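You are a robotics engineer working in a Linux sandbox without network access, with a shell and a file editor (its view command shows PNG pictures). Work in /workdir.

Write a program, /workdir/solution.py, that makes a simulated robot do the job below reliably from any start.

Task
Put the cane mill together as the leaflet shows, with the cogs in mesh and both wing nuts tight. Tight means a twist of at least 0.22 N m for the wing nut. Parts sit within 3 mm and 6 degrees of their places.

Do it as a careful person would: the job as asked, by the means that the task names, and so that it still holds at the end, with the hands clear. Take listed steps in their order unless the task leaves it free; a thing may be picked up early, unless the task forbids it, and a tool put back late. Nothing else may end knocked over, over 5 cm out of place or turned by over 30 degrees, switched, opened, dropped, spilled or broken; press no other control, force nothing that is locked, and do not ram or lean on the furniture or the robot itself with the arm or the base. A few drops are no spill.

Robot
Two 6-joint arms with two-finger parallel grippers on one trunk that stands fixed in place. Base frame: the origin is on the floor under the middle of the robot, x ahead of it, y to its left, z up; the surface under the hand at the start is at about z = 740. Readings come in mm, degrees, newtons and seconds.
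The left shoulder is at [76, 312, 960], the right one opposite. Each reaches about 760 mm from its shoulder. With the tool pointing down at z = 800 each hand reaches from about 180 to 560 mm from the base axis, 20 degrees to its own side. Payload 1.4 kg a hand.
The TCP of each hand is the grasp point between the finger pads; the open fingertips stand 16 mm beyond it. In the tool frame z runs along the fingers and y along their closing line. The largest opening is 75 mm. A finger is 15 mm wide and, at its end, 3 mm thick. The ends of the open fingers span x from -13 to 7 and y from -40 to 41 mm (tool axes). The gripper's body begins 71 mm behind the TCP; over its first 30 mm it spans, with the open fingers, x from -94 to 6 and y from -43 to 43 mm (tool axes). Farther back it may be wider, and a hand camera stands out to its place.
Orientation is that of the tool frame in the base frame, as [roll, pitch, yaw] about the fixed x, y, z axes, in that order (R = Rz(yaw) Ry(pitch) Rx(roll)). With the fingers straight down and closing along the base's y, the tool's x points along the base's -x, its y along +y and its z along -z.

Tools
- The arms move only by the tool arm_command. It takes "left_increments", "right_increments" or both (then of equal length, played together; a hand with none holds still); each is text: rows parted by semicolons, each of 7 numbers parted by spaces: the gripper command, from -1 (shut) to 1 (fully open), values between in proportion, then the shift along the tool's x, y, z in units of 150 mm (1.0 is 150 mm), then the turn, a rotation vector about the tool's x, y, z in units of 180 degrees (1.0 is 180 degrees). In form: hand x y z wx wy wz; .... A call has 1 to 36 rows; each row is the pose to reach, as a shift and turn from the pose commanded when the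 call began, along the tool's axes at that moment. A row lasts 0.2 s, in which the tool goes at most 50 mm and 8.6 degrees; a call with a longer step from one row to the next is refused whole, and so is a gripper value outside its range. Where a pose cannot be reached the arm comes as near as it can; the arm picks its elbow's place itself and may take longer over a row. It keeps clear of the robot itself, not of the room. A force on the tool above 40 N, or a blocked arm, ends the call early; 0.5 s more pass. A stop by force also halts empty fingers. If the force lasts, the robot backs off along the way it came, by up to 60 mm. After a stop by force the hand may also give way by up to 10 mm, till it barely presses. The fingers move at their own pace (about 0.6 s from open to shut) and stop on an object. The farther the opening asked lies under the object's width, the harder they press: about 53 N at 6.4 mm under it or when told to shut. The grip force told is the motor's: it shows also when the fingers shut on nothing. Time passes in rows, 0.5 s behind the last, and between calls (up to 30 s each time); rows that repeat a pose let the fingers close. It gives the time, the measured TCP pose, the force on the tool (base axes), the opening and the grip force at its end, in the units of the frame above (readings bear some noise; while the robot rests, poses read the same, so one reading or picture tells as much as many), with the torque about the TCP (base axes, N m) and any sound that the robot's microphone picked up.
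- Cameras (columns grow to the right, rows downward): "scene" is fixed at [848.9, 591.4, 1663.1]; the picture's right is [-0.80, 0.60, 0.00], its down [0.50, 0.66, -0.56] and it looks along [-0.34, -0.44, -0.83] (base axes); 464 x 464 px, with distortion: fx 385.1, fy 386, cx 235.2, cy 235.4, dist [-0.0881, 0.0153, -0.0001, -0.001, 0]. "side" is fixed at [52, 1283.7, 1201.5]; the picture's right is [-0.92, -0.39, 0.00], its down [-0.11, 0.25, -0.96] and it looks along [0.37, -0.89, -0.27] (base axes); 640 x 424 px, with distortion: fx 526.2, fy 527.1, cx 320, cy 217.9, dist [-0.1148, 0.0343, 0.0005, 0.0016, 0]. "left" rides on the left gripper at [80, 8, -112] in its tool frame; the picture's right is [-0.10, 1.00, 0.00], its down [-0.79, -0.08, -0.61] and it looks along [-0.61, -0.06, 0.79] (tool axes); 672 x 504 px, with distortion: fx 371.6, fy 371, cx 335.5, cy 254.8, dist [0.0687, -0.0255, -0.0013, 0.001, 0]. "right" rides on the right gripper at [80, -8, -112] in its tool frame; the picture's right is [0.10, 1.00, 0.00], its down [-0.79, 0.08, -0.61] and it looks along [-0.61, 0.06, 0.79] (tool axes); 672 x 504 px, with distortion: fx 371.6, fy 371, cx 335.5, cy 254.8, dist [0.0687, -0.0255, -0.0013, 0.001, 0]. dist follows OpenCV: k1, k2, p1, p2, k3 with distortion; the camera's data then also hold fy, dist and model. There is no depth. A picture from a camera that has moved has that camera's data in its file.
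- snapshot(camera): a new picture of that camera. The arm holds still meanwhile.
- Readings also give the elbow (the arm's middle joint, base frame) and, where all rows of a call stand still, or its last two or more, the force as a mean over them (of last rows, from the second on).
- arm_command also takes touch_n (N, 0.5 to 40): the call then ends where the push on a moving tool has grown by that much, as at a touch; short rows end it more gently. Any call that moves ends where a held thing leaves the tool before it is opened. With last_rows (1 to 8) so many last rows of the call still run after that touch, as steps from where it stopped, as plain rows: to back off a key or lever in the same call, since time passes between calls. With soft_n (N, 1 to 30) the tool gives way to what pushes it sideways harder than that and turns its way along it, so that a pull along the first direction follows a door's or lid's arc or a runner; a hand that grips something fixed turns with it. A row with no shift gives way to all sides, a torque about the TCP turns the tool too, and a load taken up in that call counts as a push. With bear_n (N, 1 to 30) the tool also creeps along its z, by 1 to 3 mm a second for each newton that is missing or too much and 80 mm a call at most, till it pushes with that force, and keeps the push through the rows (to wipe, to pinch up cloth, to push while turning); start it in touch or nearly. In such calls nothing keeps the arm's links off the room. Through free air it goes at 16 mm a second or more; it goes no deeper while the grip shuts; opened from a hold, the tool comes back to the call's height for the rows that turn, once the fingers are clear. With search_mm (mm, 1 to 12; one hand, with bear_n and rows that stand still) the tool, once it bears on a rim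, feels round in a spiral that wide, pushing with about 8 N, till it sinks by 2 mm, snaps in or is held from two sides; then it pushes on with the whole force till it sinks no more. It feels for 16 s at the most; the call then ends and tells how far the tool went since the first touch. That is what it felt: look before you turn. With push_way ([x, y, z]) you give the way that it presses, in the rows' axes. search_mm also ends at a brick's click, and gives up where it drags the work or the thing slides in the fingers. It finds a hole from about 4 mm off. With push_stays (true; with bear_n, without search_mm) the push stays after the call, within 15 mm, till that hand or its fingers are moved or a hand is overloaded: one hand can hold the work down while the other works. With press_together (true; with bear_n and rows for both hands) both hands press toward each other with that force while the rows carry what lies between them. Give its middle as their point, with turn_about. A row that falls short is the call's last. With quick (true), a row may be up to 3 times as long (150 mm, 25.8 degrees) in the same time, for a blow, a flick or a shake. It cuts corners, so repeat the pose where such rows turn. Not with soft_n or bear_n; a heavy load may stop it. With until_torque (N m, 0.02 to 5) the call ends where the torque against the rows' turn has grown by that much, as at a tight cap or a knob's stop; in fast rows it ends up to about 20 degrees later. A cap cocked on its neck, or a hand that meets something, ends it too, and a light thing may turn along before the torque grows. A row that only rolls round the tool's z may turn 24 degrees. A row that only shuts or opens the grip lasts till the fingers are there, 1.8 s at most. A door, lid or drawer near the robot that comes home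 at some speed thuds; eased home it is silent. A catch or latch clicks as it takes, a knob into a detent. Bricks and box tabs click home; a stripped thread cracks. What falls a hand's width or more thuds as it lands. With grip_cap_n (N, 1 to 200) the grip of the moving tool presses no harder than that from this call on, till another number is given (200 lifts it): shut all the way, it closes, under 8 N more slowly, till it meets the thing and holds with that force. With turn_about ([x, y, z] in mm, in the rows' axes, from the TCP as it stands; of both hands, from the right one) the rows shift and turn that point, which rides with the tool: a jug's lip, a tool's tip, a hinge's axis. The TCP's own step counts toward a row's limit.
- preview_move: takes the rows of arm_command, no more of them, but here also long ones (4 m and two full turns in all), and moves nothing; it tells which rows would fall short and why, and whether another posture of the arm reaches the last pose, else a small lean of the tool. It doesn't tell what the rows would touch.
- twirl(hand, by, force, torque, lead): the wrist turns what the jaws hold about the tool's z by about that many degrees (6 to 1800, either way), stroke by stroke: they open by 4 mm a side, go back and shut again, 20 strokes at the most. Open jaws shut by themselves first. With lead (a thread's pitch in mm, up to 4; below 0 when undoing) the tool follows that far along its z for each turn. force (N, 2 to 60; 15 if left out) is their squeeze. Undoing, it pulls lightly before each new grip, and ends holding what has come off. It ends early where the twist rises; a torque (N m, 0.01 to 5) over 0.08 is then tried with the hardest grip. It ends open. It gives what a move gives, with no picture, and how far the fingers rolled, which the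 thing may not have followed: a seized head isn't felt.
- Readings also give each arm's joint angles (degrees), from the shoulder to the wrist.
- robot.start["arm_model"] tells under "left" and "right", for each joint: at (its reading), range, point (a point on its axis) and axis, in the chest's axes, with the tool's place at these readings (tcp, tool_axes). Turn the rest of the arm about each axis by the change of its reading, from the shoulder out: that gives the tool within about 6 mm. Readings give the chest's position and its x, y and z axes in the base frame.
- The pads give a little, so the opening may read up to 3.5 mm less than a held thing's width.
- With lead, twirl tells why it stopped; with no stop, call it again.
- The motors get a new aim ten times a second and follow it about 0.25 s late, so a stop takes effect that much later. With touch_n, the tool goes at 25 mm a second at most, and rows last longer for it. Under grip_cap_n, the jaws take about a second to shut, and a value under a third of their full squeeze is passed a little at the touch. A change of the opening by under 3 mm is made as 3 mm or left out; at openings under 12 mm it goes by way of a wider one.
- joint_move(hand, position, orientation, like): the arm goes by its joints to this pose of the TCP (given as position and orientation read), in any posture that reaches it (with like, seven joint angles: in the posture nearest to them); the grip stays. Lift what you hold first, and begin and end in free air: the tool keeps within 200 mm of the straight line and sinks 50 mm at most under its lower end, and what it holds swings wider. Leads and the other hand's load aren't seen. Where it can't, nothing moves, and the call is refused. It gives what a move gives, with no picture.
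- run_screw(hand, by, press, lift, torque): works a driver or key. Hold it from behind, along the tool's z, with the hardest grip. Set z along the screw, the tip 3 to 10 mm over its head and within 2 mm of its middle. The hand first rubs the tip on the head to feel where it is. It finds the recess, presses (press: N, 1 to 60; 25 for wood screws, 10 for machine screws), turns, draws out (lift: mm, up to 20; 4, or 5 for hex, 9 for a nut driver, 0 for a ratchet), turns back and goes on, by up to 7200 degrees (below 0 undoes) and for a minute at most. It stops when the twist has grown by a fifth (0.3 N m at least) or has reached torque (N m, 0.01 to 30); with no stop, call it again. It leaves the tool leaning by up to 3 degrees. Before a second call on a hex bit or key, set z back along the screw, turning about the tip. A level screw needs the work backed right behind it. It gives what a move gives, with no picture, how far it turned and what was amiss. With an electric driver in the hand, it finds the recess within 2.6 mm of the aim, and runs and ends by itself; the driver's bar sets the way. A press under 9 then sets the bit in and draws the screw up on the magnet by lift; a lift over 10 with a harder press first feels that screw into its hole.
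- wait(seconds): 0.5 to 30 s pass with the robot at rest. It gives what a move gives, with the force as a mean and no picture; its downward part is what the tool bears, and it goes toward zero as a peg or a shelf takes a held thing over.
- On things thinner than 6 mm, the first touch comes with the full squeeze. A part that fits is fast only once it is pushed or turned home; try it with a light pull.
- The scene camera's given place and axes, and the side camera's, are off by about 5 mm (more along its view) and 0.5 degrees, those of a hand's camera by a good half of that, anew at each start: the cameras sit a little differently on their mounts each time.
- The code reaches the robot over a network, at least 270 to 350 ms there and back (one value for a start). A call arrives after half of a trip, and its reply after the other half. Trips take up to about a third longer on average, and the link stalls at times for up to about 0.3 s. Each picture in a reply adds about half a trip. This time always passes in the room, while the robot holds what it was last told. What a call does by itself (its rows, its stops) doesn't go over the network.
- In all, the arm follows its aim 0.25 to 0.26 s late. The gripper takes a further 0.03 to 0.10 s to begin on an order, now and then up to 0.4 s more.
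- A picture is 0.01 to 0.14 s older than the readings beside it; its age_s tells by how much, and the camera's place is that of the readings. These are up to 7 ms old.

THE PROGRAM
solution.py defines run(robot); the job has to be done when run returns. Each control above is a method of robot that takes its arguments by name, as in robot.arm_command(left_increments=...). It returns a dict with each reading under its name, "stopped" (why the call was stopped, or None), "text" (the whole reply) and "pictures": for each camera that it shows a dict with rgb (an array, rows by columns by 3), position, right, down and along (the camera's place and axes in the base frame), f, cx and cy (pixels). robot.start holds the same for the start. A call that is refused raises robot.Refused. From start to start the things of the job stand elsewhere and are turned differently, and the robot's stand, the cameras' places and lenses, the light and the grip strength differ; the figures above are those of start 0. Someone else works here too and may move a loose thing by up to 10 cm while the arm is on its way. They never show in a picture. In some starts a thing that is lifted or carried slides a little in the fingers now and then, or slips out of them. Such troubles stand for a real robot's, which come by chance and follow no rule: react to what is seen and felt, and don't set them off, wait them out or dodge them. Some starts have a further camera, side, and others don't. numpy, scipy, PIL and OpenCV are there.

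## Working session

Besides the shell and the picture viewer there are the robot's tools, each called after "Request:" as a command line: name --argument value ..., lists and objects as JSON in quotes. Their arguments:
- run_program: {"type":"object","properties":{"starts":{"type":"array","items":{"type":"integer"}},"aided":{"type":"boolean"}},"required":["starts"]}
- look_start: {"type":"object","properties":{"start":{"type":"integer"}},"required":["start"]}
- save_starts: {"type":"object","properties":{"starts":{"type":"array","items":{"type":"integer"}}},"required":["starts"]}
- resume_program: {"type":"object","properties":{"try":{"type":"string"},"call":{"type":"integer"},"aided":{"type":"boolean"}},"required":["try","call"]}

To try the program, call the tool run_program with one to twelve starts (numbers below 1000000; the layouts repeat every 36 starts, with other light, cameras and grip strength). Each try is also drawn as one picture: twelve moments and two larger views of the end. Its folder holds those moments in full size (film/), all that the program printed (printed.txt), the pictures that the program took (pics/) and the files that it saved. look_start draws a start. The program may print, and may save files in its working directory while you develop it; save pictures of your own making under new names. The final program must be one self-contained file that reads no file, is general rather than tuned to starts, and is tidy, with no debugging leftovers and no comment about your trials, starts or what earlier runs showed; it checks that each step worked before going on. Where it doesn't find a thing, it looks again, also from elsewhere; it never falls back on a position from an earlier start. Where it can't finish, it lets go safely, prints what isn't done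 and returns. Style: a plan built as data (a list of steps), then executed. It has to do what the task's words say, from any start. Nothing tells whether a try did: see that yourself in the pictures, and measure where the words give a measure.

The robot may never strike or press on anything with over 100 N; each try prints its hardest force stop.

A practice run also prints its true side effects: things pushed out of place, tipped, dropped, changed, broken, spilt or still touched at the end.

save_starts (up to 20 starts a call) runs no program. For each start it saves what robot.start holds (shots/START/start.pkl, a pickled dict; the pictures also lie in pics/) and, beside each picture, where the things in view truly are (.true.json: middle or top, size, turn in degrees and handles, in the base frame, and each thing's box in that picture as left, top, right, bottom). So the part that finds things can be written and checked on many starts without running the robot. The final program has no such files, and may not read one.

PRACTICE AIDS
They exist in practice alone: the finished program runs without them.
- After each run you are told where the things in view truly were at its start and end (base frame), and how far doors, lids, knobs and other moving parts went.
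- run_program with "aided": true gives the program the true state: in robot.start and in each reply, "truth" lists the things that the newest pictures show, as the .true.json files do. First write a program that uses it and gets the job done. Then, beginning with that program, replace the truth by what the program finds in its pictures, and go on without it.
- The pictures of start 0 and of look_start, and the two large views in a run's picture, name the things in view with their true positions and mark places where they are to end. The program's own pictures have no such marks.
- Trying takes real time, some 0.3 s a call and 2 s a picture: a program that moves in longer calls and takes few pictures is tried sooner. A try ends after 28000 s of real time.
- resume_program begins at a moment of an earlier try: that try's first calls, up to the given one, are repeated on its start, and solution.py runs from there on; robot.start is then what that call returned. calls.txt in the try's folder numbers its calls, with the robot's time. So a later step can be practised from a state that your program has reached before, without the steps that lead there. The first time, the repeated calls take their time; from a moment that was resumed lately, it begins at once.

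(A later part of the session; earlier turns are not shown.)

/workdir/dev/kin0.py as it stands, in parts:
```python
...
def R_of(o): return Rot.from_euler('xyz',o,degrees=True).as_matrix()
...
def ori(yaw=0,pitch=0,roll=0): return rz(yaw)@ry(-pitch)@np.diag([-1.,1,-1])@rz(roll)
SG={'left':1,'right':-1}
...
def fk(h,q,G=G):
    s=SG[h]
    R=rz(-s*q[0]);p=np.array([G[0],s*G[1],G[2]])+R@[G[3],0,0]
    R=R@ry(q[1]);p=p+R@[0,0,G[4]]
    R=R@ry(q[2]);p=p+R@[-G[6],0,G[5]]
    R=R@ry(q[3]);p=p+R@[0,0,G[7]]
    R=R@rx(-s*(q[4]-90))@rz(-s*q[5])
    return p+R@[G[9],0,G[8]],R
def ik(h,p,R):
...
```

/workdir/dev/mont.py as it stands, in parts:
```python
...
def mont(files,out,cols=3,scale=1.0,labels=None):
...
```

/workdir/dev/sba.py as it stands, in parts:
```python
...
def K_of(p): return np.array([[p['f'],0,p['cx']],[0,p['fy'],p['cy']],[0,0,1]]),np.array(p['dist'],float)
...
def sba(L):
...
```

```bash
cd /workdir; cat > dev/xp.py <<'E'
import pickle,os,time,sys
from kin0 import *
BAND=np.array([0.2,1.15,0.9,0.7,0.68,0.7])
class Bot:
    def __init__(s,robot):
        s.r=robot;s.last=robot.start;s.log=[]
        s.cmd={h:(np.array(robot.start[h+'_position']),R_of(robot.start[h+'_orientation'])) for h in SG};s.g={h:1 for h in SG}
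    def q(s,h): return ik(h,s.last[h+'_position'],R_of(s.last[h+'_orientation']))[0]
    def qc(s,h): return ik(h,*s.cmd[h])[0]
    def play(s,Q,tag=None,**kw):
        n=max(len(v) for v in Q.values());args={}
        for h,v in Q.items():
            v=list(v)+[v[-1]]*(n-len(v));p0,R0=s.cmd[h];P=[fk(h,q) for q in v]
            args[h+'_increments']=';'.join(' '.join('%.6f'%x for x in [s.g[h],*(R0.T@(p-p0)/150),*(Rot.from_matrix(R0.T@R).as_rotvec(degrees=True)/180)]) for p,R in P)
            s.cmd[h]=P[-1]
        t=time.time();r=s.r.arm_command(**args,**kw);s.last=r
        for k in r:
            if 'reach' in k: print('!!',k,r[k])
        if r['stopped']:print('stopped',r['stopped'])
        s.log.append(('move',tag,Q,{k:v for k,v in r.items() if k not in('pictures','truth')},time.time()-t))
        return r
    def path(s,h,b):
        a=s.qc(h)
        for n in range(1,34):
            Q=[a+(b-a)*k/n for k in range(n+1)];P=[fk(h,q) for q in Q]
            if all(np.linalg.norm(x[0]-y[0])<40 and Rot.from_matrix(x[1].T@y[1]).magnitude()<np.radians(7) for x,y in zip(P,P[1:])):break
        return Q[1:]
    def go(s,T,**kw): return s.play({h:s.path(h,ik(h,*t)[0]) for h,t in T.items()},**kw)
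    def snap(s,h,tag=None):
        t=time.time();r=s.r.snapshot(camera=h)
        s.log.append(('snap',h,r['pictures'][h],{k:v for k,v in s.last.items() if k not in('pictures','truth','text')},time.time()-t,tag))
    def save(s): pickle.dump(s.log,open('log.pkl','wb'))
E
cat > solution.py <<'E'
import sys;sys.path.insert(0,'/workdir/dev')
from xp import *
def run(robot):
    B=Bot(robot);rng=np.random.default_rng(1);print(time.time())
    nom={'left':(np.array([560,250,980.]),ori(-10,40)),'right':(np.array([560,-250,900.]),ori(10,30))}
    B.go(nom)
    def dith(q,A,rep): return [q+(-1)**k*a*BAND for k,a in enumerate(A) for _ in range(rep)]+[q]
    for it in range(8):
      for v in range(5):
        T={h:ik(h,nom[h][0]+rng.uniform(-15,15,3),nom[h][1]@Rot.from_rotvec(rng.uniform(-1,1,3),degrees=True).as_matrix())[0] for h in SG}
        Q={}
        for h,q in T.items():
            q0=B.q(h);P=B.path(h,q)
            if v==0:
                c=q+np.sign(q-q0)*BAND;a=B.qc(h);Q[h]=[a+(c-a)*k/5 for k in range(1,6)]+[c]
            if v==1: Q[h]=P+dith(q,np.linspace(2.2,0.6,10),1)
            if v==2: Q[h]=P+dith(q,np.linspace(1.6,0.7,7),2)
            if v==3: Q[h]=P+dith(q,np.linspace(3,1,10),1)
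            if v==4: Q[h]=P+[q-2.2*BAND]*2+[q+a*BAND for a in (-1,0.3,0.7,1,1)]
        B.play(Q,tag=('v',v,T))
    for a in (1.0,1.3,1.6,2,2.5,3):
        for sg in (1,1,-1,-1):
            T={h:B.q(h) for h in SG}
            B.play({h:[q,q+sg*a*BAND,q] for h,q in T.items()},tag=('p',sg*a,T))
    B.save();print(time.time())
E
```

```text
(no output)
```

Request:
run_program --starts '[0,2,3]'

```text
start 0: the program crashed; ended at 6 s after 3 calls; force stops 0; side effects: none; picture: runs/006_start0/film.png
truly, at the start (base frame, mm): brass bush middle [424.0, 310.0, 749.0], turned -95.0 degrees; brass bush middle [503.0, 356.0, 749.0], turned -66.0 degrees; brass bush middle [593.0, 312.0, 749.0], turned -102.0 degrees; brass bush middle [428.0, 407.0, 749.0], turned -54.0 degrees; brass bush middle [561.0, 418.0, 749.0], turned -53.0 degrees; brass bush middle [724.0, 419.0, 749.0], turned -62.0 degrees; long drive roller middle [486.0, 237.0, 819.0], turned -94.0 degrees; side roller middle [398.0, 244.0, 803.0], turned -94.0 degrees; side roller middle [574.0, 230.0, 803.0], turned -94.0 degrees; mill post middle [412.0, 520.0, 781.0], turned -62.0 degrees; mill post middle [661.0, 380.0, 781.0], turned -91.0 degrees; green top beam middle [410.0, -150.0, 749.0], turned -3.0 degrees; cane guide middle [688.0, -344.0, 771.0], turned -65.0 degrees; juice strainer middle [591.0, -345.0, 752.0], turned -106.0 degrees; red crank middle [611.0, -252.0, 761.0], turned 12.0 degrees; crank grip middle [464.0, -395.0, 763.0], turned -118.0 degrees
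truly, at the end (base frame, mm): brass bush middle [424.0, 310.0, 749.0], turned -95.0 degrees; brass bush middle [503.0, 356.0, 749.0], turned -66.0 degrees; brass bush middle [593.0, 312.0, 749.0], turned -102.0 degrees; brass bush middle [428.0, 407.0, 749.0], turned -54.0 degrees; brass bush middle [561.0, 418.0, 749.0], turned -53.0 degrees; brass bush middle [724.0, 419.0, 749.0], turned -62.0 degrees; long drive roller middle [486.0, 237.0, 819.0], turned -94.0 degrees; side roller middle [398.0, 244.0, 803.0], turned -94.0 degrees; side roller middle [574.0, 230.0, 803.0], turned -94.0 degrees; mill post middle [412.0, 520.0, 781.0], turned -62.0 degrees; mill post middle [661.0, 380.0, 781.0], turned -91.0 degrees; green top beam middle [410.0, -150.0, 749.0], turned -3.0 degrees; cane guide middle [688.0, -344.0, 771.0], turned -65.0 degrees; juice strainer middle [591.0, -345.0, 752.0], turned -106.0 degrees; red crank middle [611.0, -252.0, 761.0], turned 12.0 degrees; crank grip middle [464.0, -395.0, 763.0], turned -118.0 degrees
1798353359.8408585
Traceback (most recent call last):
  File "solution.py", line 20, in run
    B.play(Q,tag=('v',v,T))
    ~~~~~~^^^^^^^^^^^^^^^^^
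  File "/workdir/dev/xp.py", line 16, in play
    t=time.time();r=s.r.arm_command(**args,**kw);s.last=r
                    ~~~~~~~~~~~~~~~^^^^^^^^^^^^^
Refused: row 3 steps farther than a row can; nothing moved

start 2: the program crashed; ended at 5 s after 3 calls; force stops 0; side effects: none; picture: runs/006_start2/film.png
truly, at the start (base frame, mm): brass bush middle [412.0, 325.0, 749.0], turned -62.0 degrees; brass bush middle [599.0, 292.0, 749.0], turned -82.0 degrees; brass bush middle [503.0, 325.0, 749.0], turned -119.0 degrees; brass bush middle [447.0, 408.0, 749.0], turned -97.0 degrees; brass bush middle [649.0, 369.0, 749.0], turned -60.0 degrees; brass bush middle [710.0, 300.0, 749.0], turned -51.0 degrees; long drive roller middle [520.0, 228.0, 819.0], turned -89.0 degrees; side roller middle [432.0, 227.0, 803.0], turned -89.0 degrees; side roller middle [608.0, 229.0, 803.0], turned -89.0 degrees; mill post middle [411.0, 485.0, 781.0], turned -108.0 degrees; mill post middle [562.0, 356.0, 781.0], turned -119.0 degrees; green top beam middle [506.0, -161.0, 749.0], turned 6.0 degrees; cane guide middle [719.0, -352.0, 771.0], turned -86.0 degrees; juice strainer middle [562.0, -351.0, 752.0], turned -95.0 degrees; red crank middle [576.0, -241.0, 761.0], turned 14.0 degrees; crank grip middle [460.0, -299.0, 763.0], turned -96.0 degrees
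truly, at the end (base frame, mm): brass bush middle [412.0, 325.0, 749.0], turned -62.0 degrees; brass bush middle [599.0, 292.0, 749.0], turned -82.0 degrees; brass bush middle [503.0, 325.0, 749.0], turned -119.0 degrees; brass bush middle [447.0, 408.0, 749.0], turned -97.0 degrees; brass bush middle [649.0, 369.0, 749.0], turned -60.0 degrees; brass bush middle [710.0, 300.0, 749.0], turned -51.0 degrees; long drive roller middle [520.0, 228.0, 819.0], turned -89.0 degrees; side roller middle [432.0, 227.0, 803.0], turned -89.0 degrees; side roller middle [608.0, 229.0, 803.0], turned -89.0 degrees; mill post middle [411.0, 485.0, 781.0], turned -108.0 degrees; mill post middle [562.0, 356.0, 781.0], turned -119.0 degrees; green top beam middle [506.0, -161.0, 749.0], turned 6.0 degrees; cane guide middle [719.0, -352.0, 771.0], turned -86.0 degrees; juice strainer middle [562.0, -351.0, 752.0], turned -95.0 degrees; red crank middle [576.0, -241.0, 761.0], turned 14.0 degrees; crank grip middle [460.0, -299.0, 763.0], turned -96.0 degrees
1798353360.028837
Traceback (most recent call last):
  File "solution.py", line 20, in run
    B.play(Q,tag=('v',v,T))
    ~~~~~~^^^^^^^^^^^^^^^^^
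  File "/workdir/dev/xp.py", line 16, in play
    t=time.time();r=s.r.arm_command(**args,**kw);s.last=r
                    ~~~~~~~~~~~~~~~^^^^^^^^^^^^^
Refused: row 3 steps farther than a row can; nothing moved

start 3: the program crashed; ended at 6 s after 3 calls; force stops 0; side effects: none; picture: runs/006_start3/film.png
truly, at the start (base frame, mm): brass bush middle [389.0, 343.0, 749.0], turned -98.0 degrees; brass bush middle [562.0, 235.0, 749.0], turned -94.0 degrees; brass bush middle [572.0, 347.0, 749.0], turned -84.0 degrees; brass bush middle [444.0, 460.0, 749.0], turned -68.0 degrees; brass bush middle [459.0, 330.0, 749.0], turned -79.0 degrees; brass bush middle [547.0, 410.0, 749.0], turned -111.0 degrees; long drive roller middle [408.0, 258.0, 819.0], turned -91.0 degrees; side roller middle [320.0, 259.0, 803.0], turned -91.0 degrees; side roller middle [496.0, 257.0, 803.0], turned -91.0 degrees; mill post middle [534.0, 468.0, 781.0], turned -65.0 degrees; mill post middle [702.0, 381.0, 781.0], turned -71.0 degrees; green top beam middle [460.0, -188.0, 749.0], turned 0.0 degrees; cane guide middle [731.0, -269.0, 771.0], turned -89.0 degrees; juice strainer middle [474.0, -335.0, 752.0], turned -71.0 degrees; red crank middle [586.0, -261.0, 761.0], turned -6.0 degrees; crank grip middle [568.0, -416.0, 763.0], turned -83.0 degrees
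truly, at the end (base frame, mm): brass bush middle [389.0, 343.0, 749.0], turned -98.0 degrees; brass bush middle [562.0, 235.0, 749.0], turned -94.0 degrees; brass bush middle [572.0, 347.0, 749.0], turned -84.0 degrees; brass bush middle [444.0, 460.0, 749.0], turned -68.0 degrees; brass bush middle [459.0, 330.0, 749.0], turned -79.0 degrees; brass bush middle [547.0, 410.0, 749.0], turned -111.0 degrees; long drive roller middle [408.0, 258.0, 819.0], turned -91.0 degrees; side roller middle [320.0, 259.0, 803.0], turned -91.0 degrees; side roller middle [496.0, 257.0, 803.0], turned -91.0 degrees; mill post middle [534.0, 468.0, 781.0], turned -65.0 degrees; mill post middle [702.0, 381.0, 781.0], turned -71.0 degrees; green top beam middle [460.0, -188.0, 749.0], turned 0.0 degrees; cane guide middle [731.0, -269.0, 771.0], turned -89.0 degrees; juice strainer middle [474.0, -335.0, 752.0], turned -71.0 degrees; red crank middle [586.0, -261.0, 761.0], turned -6.0 degrees; crank grip middle [568.0, -416.0, 763.0], turned -83.0 degrees
1798353355.8268697
Traceback (most recent call last):
  File "solution.py", line 20, in run
    B.play(Q,tag=('v',v,T))
    ~~~~~~^^^^^^^^^^^^^^^^^
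  File "/workdir/dev/xp.py", line 16, in play
    t=time.time();r=s.r.arm_command(**args,**kw);s.last=r
                    ~~~~~~~~~~~~~~~^^^^^^^^^^^^^
Refused: row 3 steps farther than a row can; nothing moved
```

```bash
cd /workdir/dev; cat ../runs/00[678]*/printed.txt; cat > an1.py <<'E'
import pickle,glob,sys,numpy as np
from kin0 import *
np.set_printoptions(suppress=True,linewidth=200,precision=2)
for d in sorted(glob.glob('../runs/00[678]*')):
    log=pickle.load(open(d+'/log.pkl','rb'));print(d,sum(e[4] for e in log),log[-1][3]['t'])
    for h in SG:
        rd=lambda e:ik(h,e[3][h+'_position'],R_of(e[3][h+'_orientation']))[0]
        for v in range(5):
            L=[e for e in log if e[1] and e[1][:2]==('v',v)]
            E=np.array([rd(e)-e[1][2][h] for e in L]);P=np.array([np.array(e[3][h+'_position'])-fk(h,e[1][2][h])[0] for e in L])
            print(h[0],v,E.mean(0),E.std(0),P.mean(0),P.std(0))
        if d.endswith('start0'):
          for e in log:
            if e[1] and e[1][0]=='p':print('  ',e[1][1],rd(e)-e[1][2][h])
E
python3 an1.py
```

```text
1798353359.8408585
Traceback (most recent call last):
  File "solution.py", line 20, in run
    B.play(Q,tag=('v',v,T))
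    ~~~~~~^^^^^^^^^^^^^^^^^
  File "/workdir/dev/xp.py", line 16, in play
    t=time.time();r=s.r.arm_command(**args,**kw);s.last=r
                    ~~~~~~~~~~~~~~~^^^^^^^^^^^^^
Refused: row 3 steps farther than a row can; nothing moved
1798353360.028837
Traceback (most recent call last):
  File "solution.py", line 20, in run
    B.play(Q,tag=('v',v,T))
    ~~~~~~^^^^^^^^^^^^^^^^^
  File "/workdir/dev/xp.py", line 16, in play
    t=time.time();r=s.r.arm_command(**args,**kw);s.last=r
                    ~~~~~~~~~~~~~~~^^^^^^^^^^^^^
Refused: row 3 steps farther than a row can; nothing moved
1798353355.8268697
Traceback (most recent call last):
  File "solution.py", line 20, in run
    B.play(Q,tag=('v',v,T))
    ~~~~~~^^^^^^^^^^^^^^^^^
  File "/workdir/dev/xp.py", line 16, in play
    t=time.time();r=s.r.arm_command(**args,**kw);s.last=r
                    ~~~~~~~~~~~~~~~^^^^^^^^^^^^^
Refused: row 3 steps farther than a row can; nothing movedTraceback (most recent call last):
  File "/workdir/dev/an1.py", line 5, in <module>
    log=pickle.load(open(d+'/log.pkl','rb'));print(d,sum(e[4] for e in log),log[-1][3]['t'])
                    ~~~~^^^^^^^^^^^^^^^^^^^
FileNotFoundError: [Errno 2] No such file or directory: '../runs/006_start0/log.pkl'
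```

```bash
cd /workdir; sed -i 's/^def run(robot):/BAND=BAND*[1,1,-1,-1,1,1]\ndef run(robot):/; s/np.sign(q-q0)\*BAND/np.sign(q-q0)*abs(BAND)/' solution.py; sed -i 's/00\[678\]\*/007*/' dev/an1.py
```

```text
(no output)
```

Request:
run_program --starts '[0,2]'

```text
start 0: the program ran to its end; ended at 160 s after 65 calls; force stops 0; side effects: none; picture: runs/007_start0/film.png
truly, at the start (base frame, mm): brass bush middle [424.0, 310.0, 749.0], turned -95.0 degrees; brass bush middle [503.0, 356.0, 749.0], turned -66.0 degrees; brass bush middle [593.0, 312.0, 749.0], turned -102.0 degrees; brass bush middle [428.0, 407.0, 749.0], turned -54.0 degrees; brass bush middle [561.0, 418.0, 749.0], turned -53.0 degrees; brass bush middle [724.0, 419.0, 749.0], turned -62.0 degrees; long drive roller middle [486.0, 237.0, 819.0], turned -94.0 degrees; side roller middle [398.0, 244.0, 803.0], turned -94.0 degrees; side roller middle [574.0, 230.0, 803.0], turned -94.0 degrees; mill post middle [412.0, 520.0, 781.0], turned -62.0 degrees; mill post middle [661.0, 380.0, 781.0], turned -91.0 degrees; green top beam middle [410.0, -150.0, 749.0], turned -3.0 degrees; cane guide middle [688.0, -344.0, 771.0], turned -65.0 degrees; juice strainer middle [591.0, -345.0, 752.0], turned -106.0 degrees; red crank middle [611.0, -252.0, 761.0], turned 12.0 degrees; crank grip middle [464.0, -395.0, 763.0], turned -118.0 degrees
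truly, at the end (base frame, mm): brass bush middle [424.0, 310.0, 749.0], turned -95.0 degrees; brass bush middle [503.0, 356.0, 749.0], turned -66.0 degrees; brass bush middle [593.0, 312.0, 749.0], turned -102.0 degrees; brass bush middle [428.0, 407.0, 749.0], turned -54.0 degrees; brass bush middle [561.0, 418.0, 749.0], turned -53.0 degrees; brass bush middle [724.0, 419.0, 749.0], turned -62.0 degrees; long drive roller middle [486.0, 237.0, 819.0], turned -94.0 degrees; side roller middle [398.0, 244.0, 803.0], turned -94.0 degrees; side roller middle [574.0, 230.0, 803.0], turned -94.0 degrees; mill post middle [412.0, 520.0, 781.0], turned -62.0 degrees; mill post middle [661.0, 380.0, 781.0], turned -91.0 degrees; green top beam middle [410.0, -150.0, 749.0], turned -3.0 degrees; cane guide middle [688.0, -344.0, 771.0], turned -65.0 degrees; juice strainer middle [591.0, -345.0, 752.0], turned -106.0 degrees; red crank middle [611.0, -252.0, 761.0], turned 12.0 degrees; crank grip middle [464.0, -395.0, 763.0], turned -118.0 degrees
1798353429.5491896
1798353603.2362442

start 2: the program ran to its end; ended at 155 s after 65 calls; force stops 0; side effects: none; picture: runs/007_start2/film.png
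truly, at the start (base frame, mm): brass bush middle [412.0, 325.0, 749.0], turned -62.0 degrees; brass bush middle [599.0, 292.0, 749.0], turned -82.0 degrees; brass bush middle [503.0, 325.0, 749.0], turned -119.0 degrees; brass bush middle [447.0, 408.0, 749.0], turned -97.0 degrees; brass bush middle [649.0, 369.0, 749.0], turned -60.0 degrees; brass bush middle [710.0, 300.0, 749.0], turned -51.0 degrees; long drive roller middle [520.0, 228.0, 819.0], turned -89.0 degrees; side roller middle [432.0, 227.0, 803.0], turned -89.0 degrees; side roller middle [608.0, 229.0, 803.0], turned -89.0 degrees; mill post middle [411.0, 485.0, 781.0], turned -108.0 degrees; mill post middle [562.0, 356.0, 781.0], turned -119.0 degrees; green top beam middle [506.0, -161.0, 749.0], turned 6.0 degrees; cane guide middle [719.0, -352.0, 771.0], turned -86.0 degrees; juice strainer middle [562.0, -351.0, 752.0], turned -95.0 degrees; red crank middle [576.0, -241.0, 761.0], turned 14.0 degrees; crank grip middle [460.0, -299.0, 763.0], turned -96.0 degrees
truly, at the end (base frame, mm): brass bush middle [412.0, 325.0, 749.0], turned -62.0 degrees; brass bush middle [599.0, 292.0, 749.0], turned -82.0 degrees; brass bush middle [503.0, 325.0, 749.0], turned -119.0 degrees; brass bush middle [447.0, 408.0, 749.0], turned -97.0 degrees; brass bush middle [649.0, 369.0, 749.0], turned -60.0 degrees; brass bush middle [710.0, 300.0, 749.0], turned -51.0 degrees; long drive roller middle [520.0, 228.0, 819.0], turned -89.0 degrees; side roller middle [432.0, 227.0, 803.0], turned -89.0 degrees; side roller middle [608.0, 229.0, 803.0], turned -89.0 degrees; mill post middle [411.0, 485.0, 781.0], turned -108.0 degrees; mill post middle [562.0, 356.0, 781.0], turned -119.0 degrees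; green top beam middle [506.0, -161.0, 749.0], turned 6.0 degrees; cane guide middle [719.0, -352.0, 771.0], turned -86.0 degrees; juice strainer middle [562.0, -351.0, 752.0], turned -95.0 degrees; red crank middle [576.0, -241.0, 761.0], turned 14.0 degrees; crank grip middle [460.0, -299.0, 763.0], turned -96.0 degrees
1798353429.4581711
1798353603.3201537
```

```bash
cd /workdir/dev; python3 an1.py
```

```text
../runs/007_start0 173.37709546089172 159.8
l 0 [0.01 0.14 0.01 0.09 0.1  0.17] [0.15 0.19 0.3  0.37 0.08 0.23] [-0.3   0.09 -1.48] [0.95 1.12 1.31]
l 1 [ 0.07  0.47  0.03 -0.05  0.11  0.16] [0.14 0.21 0.25 0.25 0.16 0.08] [ 0.14 -0.47 -4.02] [1.1  1.3  2.68]
l 2 [-0.03  0.26  0.04  0.04  0.04  0.09] [0.05 0.21 0.32 0.2  0.1  0.1 ] [-0.2   0.37 -2.56] [1.02 0.48 1.16]
l 3 [0.1  0.47 0.07 0.07 0.09 0.13] [0.1  0.14 0.26 0.19 0.07 0.07] [-0.49 -0.69 -4.59] [1.05 0.91 0.96]
l 4 [-0.05  0.25 -0.07  0.34  0.04  0.23] [0.1  0.09 0.2  0.27 0.12 0.12] [-0.86  0.43 -2.37] [0.83 0.75 0.9 ]
   1.0 [-0.06 -0.07  0.11 -0.13 -0.04 -0.04]
   1.0 [-0.04 -0.01  0.02 -0.01  0.04  0.05]
   -1.0 [-0.04  0.01  0.23  0.07 -0.1  -0.05]
   -1.0 [-0.01 -0.08  0.22 -0.15 -0.01 -0.01]
   1.3 [ 0.08 -0.03  0.09 -0.38  0.15  0.24]
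   1.3 [ 0.02  0.09 -0.25  0.06 -0.03  0.1 ]
   -1.3 [-0.01 -0.   -0.02  0.02 -0.01 -0.01]
   -1.3 [-0.02 -0.02  0.07  0.25 -0.05 -0.11]
   1.6 [ 0.03 -0.05  0.12 -0.18  0.13  0.18]
   1.6 [ 0.    0.05 -0.05 -0.1   0.08  0.24]
   -1.6 [-0.04 -0.04  0.08  0.06 -0.02 -0.04]
   -1.6 [-0.02  0.06 -0.12  0.26 -0.06 -0.1 ]
   2 [-0.03  0.13  0.08 -0.32  0.16  0.22]
   2 [ 0.05  0.29 -0.1  -0.09  0.12  0.26]
   -2 [-0.   -0.04  0.26  0.19 -0.1  -0.18]
   -2 [-0.09 -0.02  0.23  0.1  -0.16 -0.24]
   2.5 [ 0.    0.61 -0.18 -0.46  0.31  0.4 ]
   2.5 [ 0.11  0.66 -0.41 -0.16  0.28  0.48]
   -2.5 [ 0.01  0.07  0.21  0.43 -0.27 -0.18]
   -2.5 [-0.05 -0.08  0.13  0.48 -0.3  -0.47]
   3 [-0.04  1.07 -0.72 -0.37  0.3   0.53]
   3 [-0.    0.88 -0.08 -0.92  0.41  0.56]
   -3 [ 0.01 -0.45  0.75  0.52 -0.25 -0.43]
   -3 [ 0.04 -0.47  0.62  0.57 -0.22 -0.4 ]
r 0 [ 0.03 -0.03  0.37 -0.05  0.1  -0.05] [0.15 0.44 0.37 0.31 0.12 0.17] [-1.46 -0.17 -1.75] [0.66 1.13 2.66]
r 1 [-0.01  0.25  0.42 -0.16  0.   -0.01] [0.13 0.41 0.27 0.32 0.15 0.08] [-1.67 -0.25 -4.18] [1.32 0.99 3.65]
r 2 [ 0.06  0.24  0.27 -0.07  0.06 -0.03] [0.08 0.14 0.31 0.2  0.09 0.09] [-1.37  0.24 -3.47] [1.16 0.67 1.36]
r 3 [ 0.09  0.32  0.38 -0.23  0.11  0.03] [0.11 0.21 0.31 0.16 0.11 0.08] [-1.35  0.32 -4.55] [1.2  0.92 1.9 ]
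r 4 [-0.01 -0.13  0.16  0.01  0.02  0.02] [0.17 0.15 0.33 0.23 0.1  0.14] [-0.68 -0.22  0.15] [0.79 1.43 0.65]
   1.0 [-0.09 -0.02 -0.04  0.06 -0.09  0.01]
   1.0 [ 0.04  0.03 -0.07  0.04  0.02  0.03]
   -1.0 [-0.02 -0.03  0.05 -0.02 -0.01 -0.02]
   -1.0 [ 0.01 -0.1   0.17 -0.17 -0.    0.01]
   1.3 [-0.03  0.07 -0.12  0.05 -0.01 -0.02]
   1.3 [ 0.03  0.01 -0.   -0.01 -0.04 -0.06]
   -1.3 [ 0.06 -0.1   0.31 -0.11  0.04  0.05]
   -1.3 [-0.02  0.08 -0.07  0.19 -0.05 -0.11]
   1.6 [-0.03 -0.01  0.06 -0.05  0.04  0.06]
   1.6 [-0.03 -0.   -0.02  0.01  0.13  0.23]
   -1.6 [-0.01  0.03  0.33  0.05 -0.08 -0.2 ]
   -1.6 [ 0.01 -0.12  0.76 -0.04 -0.01 -0.1 ]
   2 [ 0.01  0.04  0.01 -0.16  0.15  0.1 ]
   2 [ 0.04  0.35 -0.6   0.04  0.11  0.22]
   -2 [ 0.04 -0.09  0.78  0.12 -0.03 -0.16]
   -2 [-0.1  -0.07  0.77  0.22 -0.14 -0.2 ]
   2.5 [ 0.08  0.55 -0.82 -0.17  0.4   0.44]
   2.5 [ 0.06  0.38 -0.5  -0.1   0.41  0.24]
   -2.5 [-0.08 -0.14  0.83  0.34 -0.41 -0.54]
   -2.5 [-0.08 -0.08  1.06  0.25 -0.39 -0.38]
   3 [ 0.14  1.06 -0.5  -0.29  0.45  0.48]
   3 [ 0.1   0.8  -0.62 -0.62  0.6   0.46]
   -3 [-0.04 -0.39  1.11  0.61 -0.36 -0.52]
   -3 [ 0.01 -0.57  1.44  0.36 -0.32 -0.48]
../runs/007_start2 173.61241579055786 154.6
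l 0 [ 0.04  0.04  0.19 -0.05  0.2   0.01] [0.14 0.19 0.26 0.35 0.19 0.08] [-0.45  0.29 -1.48] [1.11 0.67 0.77]
l 1 [ 0.11  0.4   0.2  -0.23  0.2   0.19] [0.12 0.39 0.19 0.42 0.25 0.21] [ 0.13 -0.52 -4.15] [1.29 1.12 3.4 ]
l 2 [-0.02  0.2   0.39 -0.16  0.05 -0.04] [0.09 0.12 0.2  0.15 0.13 0.11] [-0.8  0.4 -3.9] [0.57 0.84 1.27]
l 3 [0.04 0.56 0.1  0.09 0.05 0.09] [0.12 0.22 0.29 0.28 0.13 0.1 ] [-0.62 -0.24 -5.52] [1.12 0.97 1.1 ]
l 4 [-0.    0.04  0.12  0.24  0.19 -0.01] [0.16 0.09 0.18 0.11 0.13 0.1 ] [-1.28  0.68 -1.67] [0.38 1.12 0.63]
r 0 [-0.05  0.16  0.11 -0.   -0.08  0.06] [0.13 0.34 0.25 0.3  0.08 0.28] [-0.67 -0.16 -1.87] [1.2  1.04 2.68]
r 1 [-0.01  0.48 -0.11  0.07  0.01  0.05] [0.14 0.38 0.12 0.32 0.1  0.09] [-0.27 -0.05 -3.41] [1.9  1.15 3.52]
r 2 [-0.01  0.2   0.2  -0.   -0.1  -0.01] [0.08 0.15 0.21 0.2  0.05 0.07] [-1.21  0.06 -2.87] [0.87 0.65 1.72]
r 3 [-0.    0.37  0.13 -0.15 -0.02  0.04] [0.1  0.19 0.23 0.23 0.07 0.1 ] [-0.5   0.02 -3.65] [1.05 0.9  2.3 ]
r 4 [-0.08  0.09 -0.35  0.38  0.01  0.13] [0.16 0.09 0.16 0.2  0.16 0.07] [ 0.13 -0.67  0.72] [1.1  1.21 1.05]
```

```bash
cd /workdir/dev; cat > frame5.py <<'E'
import pickle,numpy as np,cv2
from kin0 import *
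from sba import K_of
np.set_printoptions(suppress=True,linewidth=200,precision=2)
d='../runs/005_start0';L=[e for e in pickle.load(open(d+'/log.pkl','rb')) if e[0]=='snap'];C,R,X=pickle.load(open(d+'/sba.pkl','rb'))
m=(abs(X[:,2]-745)<25)&(X[:,0]>300)&(X[:,0]<900);P=X[m];w=np.ones(len(P))
A=np.c_[P[:,:2]-[500,0],np.ones(len(P))]
for s in (10,5,3,2,1,1,.7,.7):
    k=np.linalg.lstsq(A*w[:,None],P[:,2]*w,rcond=None)[0];r=A@k-P[:,2];w=1/(1+(r/s)**2)
print(k,(abs(r)<1).sum(),len(P))
n=np.array([-k[0],-k[1],1]);n/=np.linalg.norm(n);W=Rot.from_rotvec(np.cross(n,[0,0,1])).as_matrix();o=np.array([500,0,k[2]])
C=(C-o)@W.T+[500,0,740];R=W@R
pickle.dump([(e[2],c,r) for e,c,r in zip(L,C,R)],open('views5.pkl','wb'))
def ortho(i,z,x0,x1,y0,y1,s):
    p=L[i][2];xs=np.arange(x1,x0,-1/s);ys=np.arange(y1,y0,-1/s);Y,Xx=np.meshgrid(ys,xs)
    Pc=(np.stack([Xx,Y,np.full_like(Y,z)],-1).reshape(-1,3)-C[i])@R[i]
    uv=cv2.projectPoints(Pc,np.zeros(3),np.zeros(3),*K_of(p))[0].reshape(*Y.shape,2).astype(np.float32)
    return cv2.remap(p['rgb'][:,:,::-1],uv[...,0],uv[...,1],cv2.INTER_CUBIC)
if __name__=='__main__':
  for z in range(760,780,2):
    ims=[ortho(i,z,430,540,-60,160,1)[:,:,1].astype(float) for i in (2,9,27,13)]
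    ims=[i-cv2.GaussianBlur(i,(0,0),4) for i in ims];print(z,np.mean(np.std(ims,0)).round(2),end='; ')
  from mont import mont
  mont([ortho(i,770,380,580,-120,220,3) for i in (9,27)],'m1.png',1)
E
python3 frame5.py
```

```text
[ -0.02   0.   736.27] 393 698
760 4.77; 762 4.58; 764 4.39; 766 4.14; 768 3.88; 770 3.61; 772 3.38; 774 3.26; 776 3.33; 778 3.42; 
```

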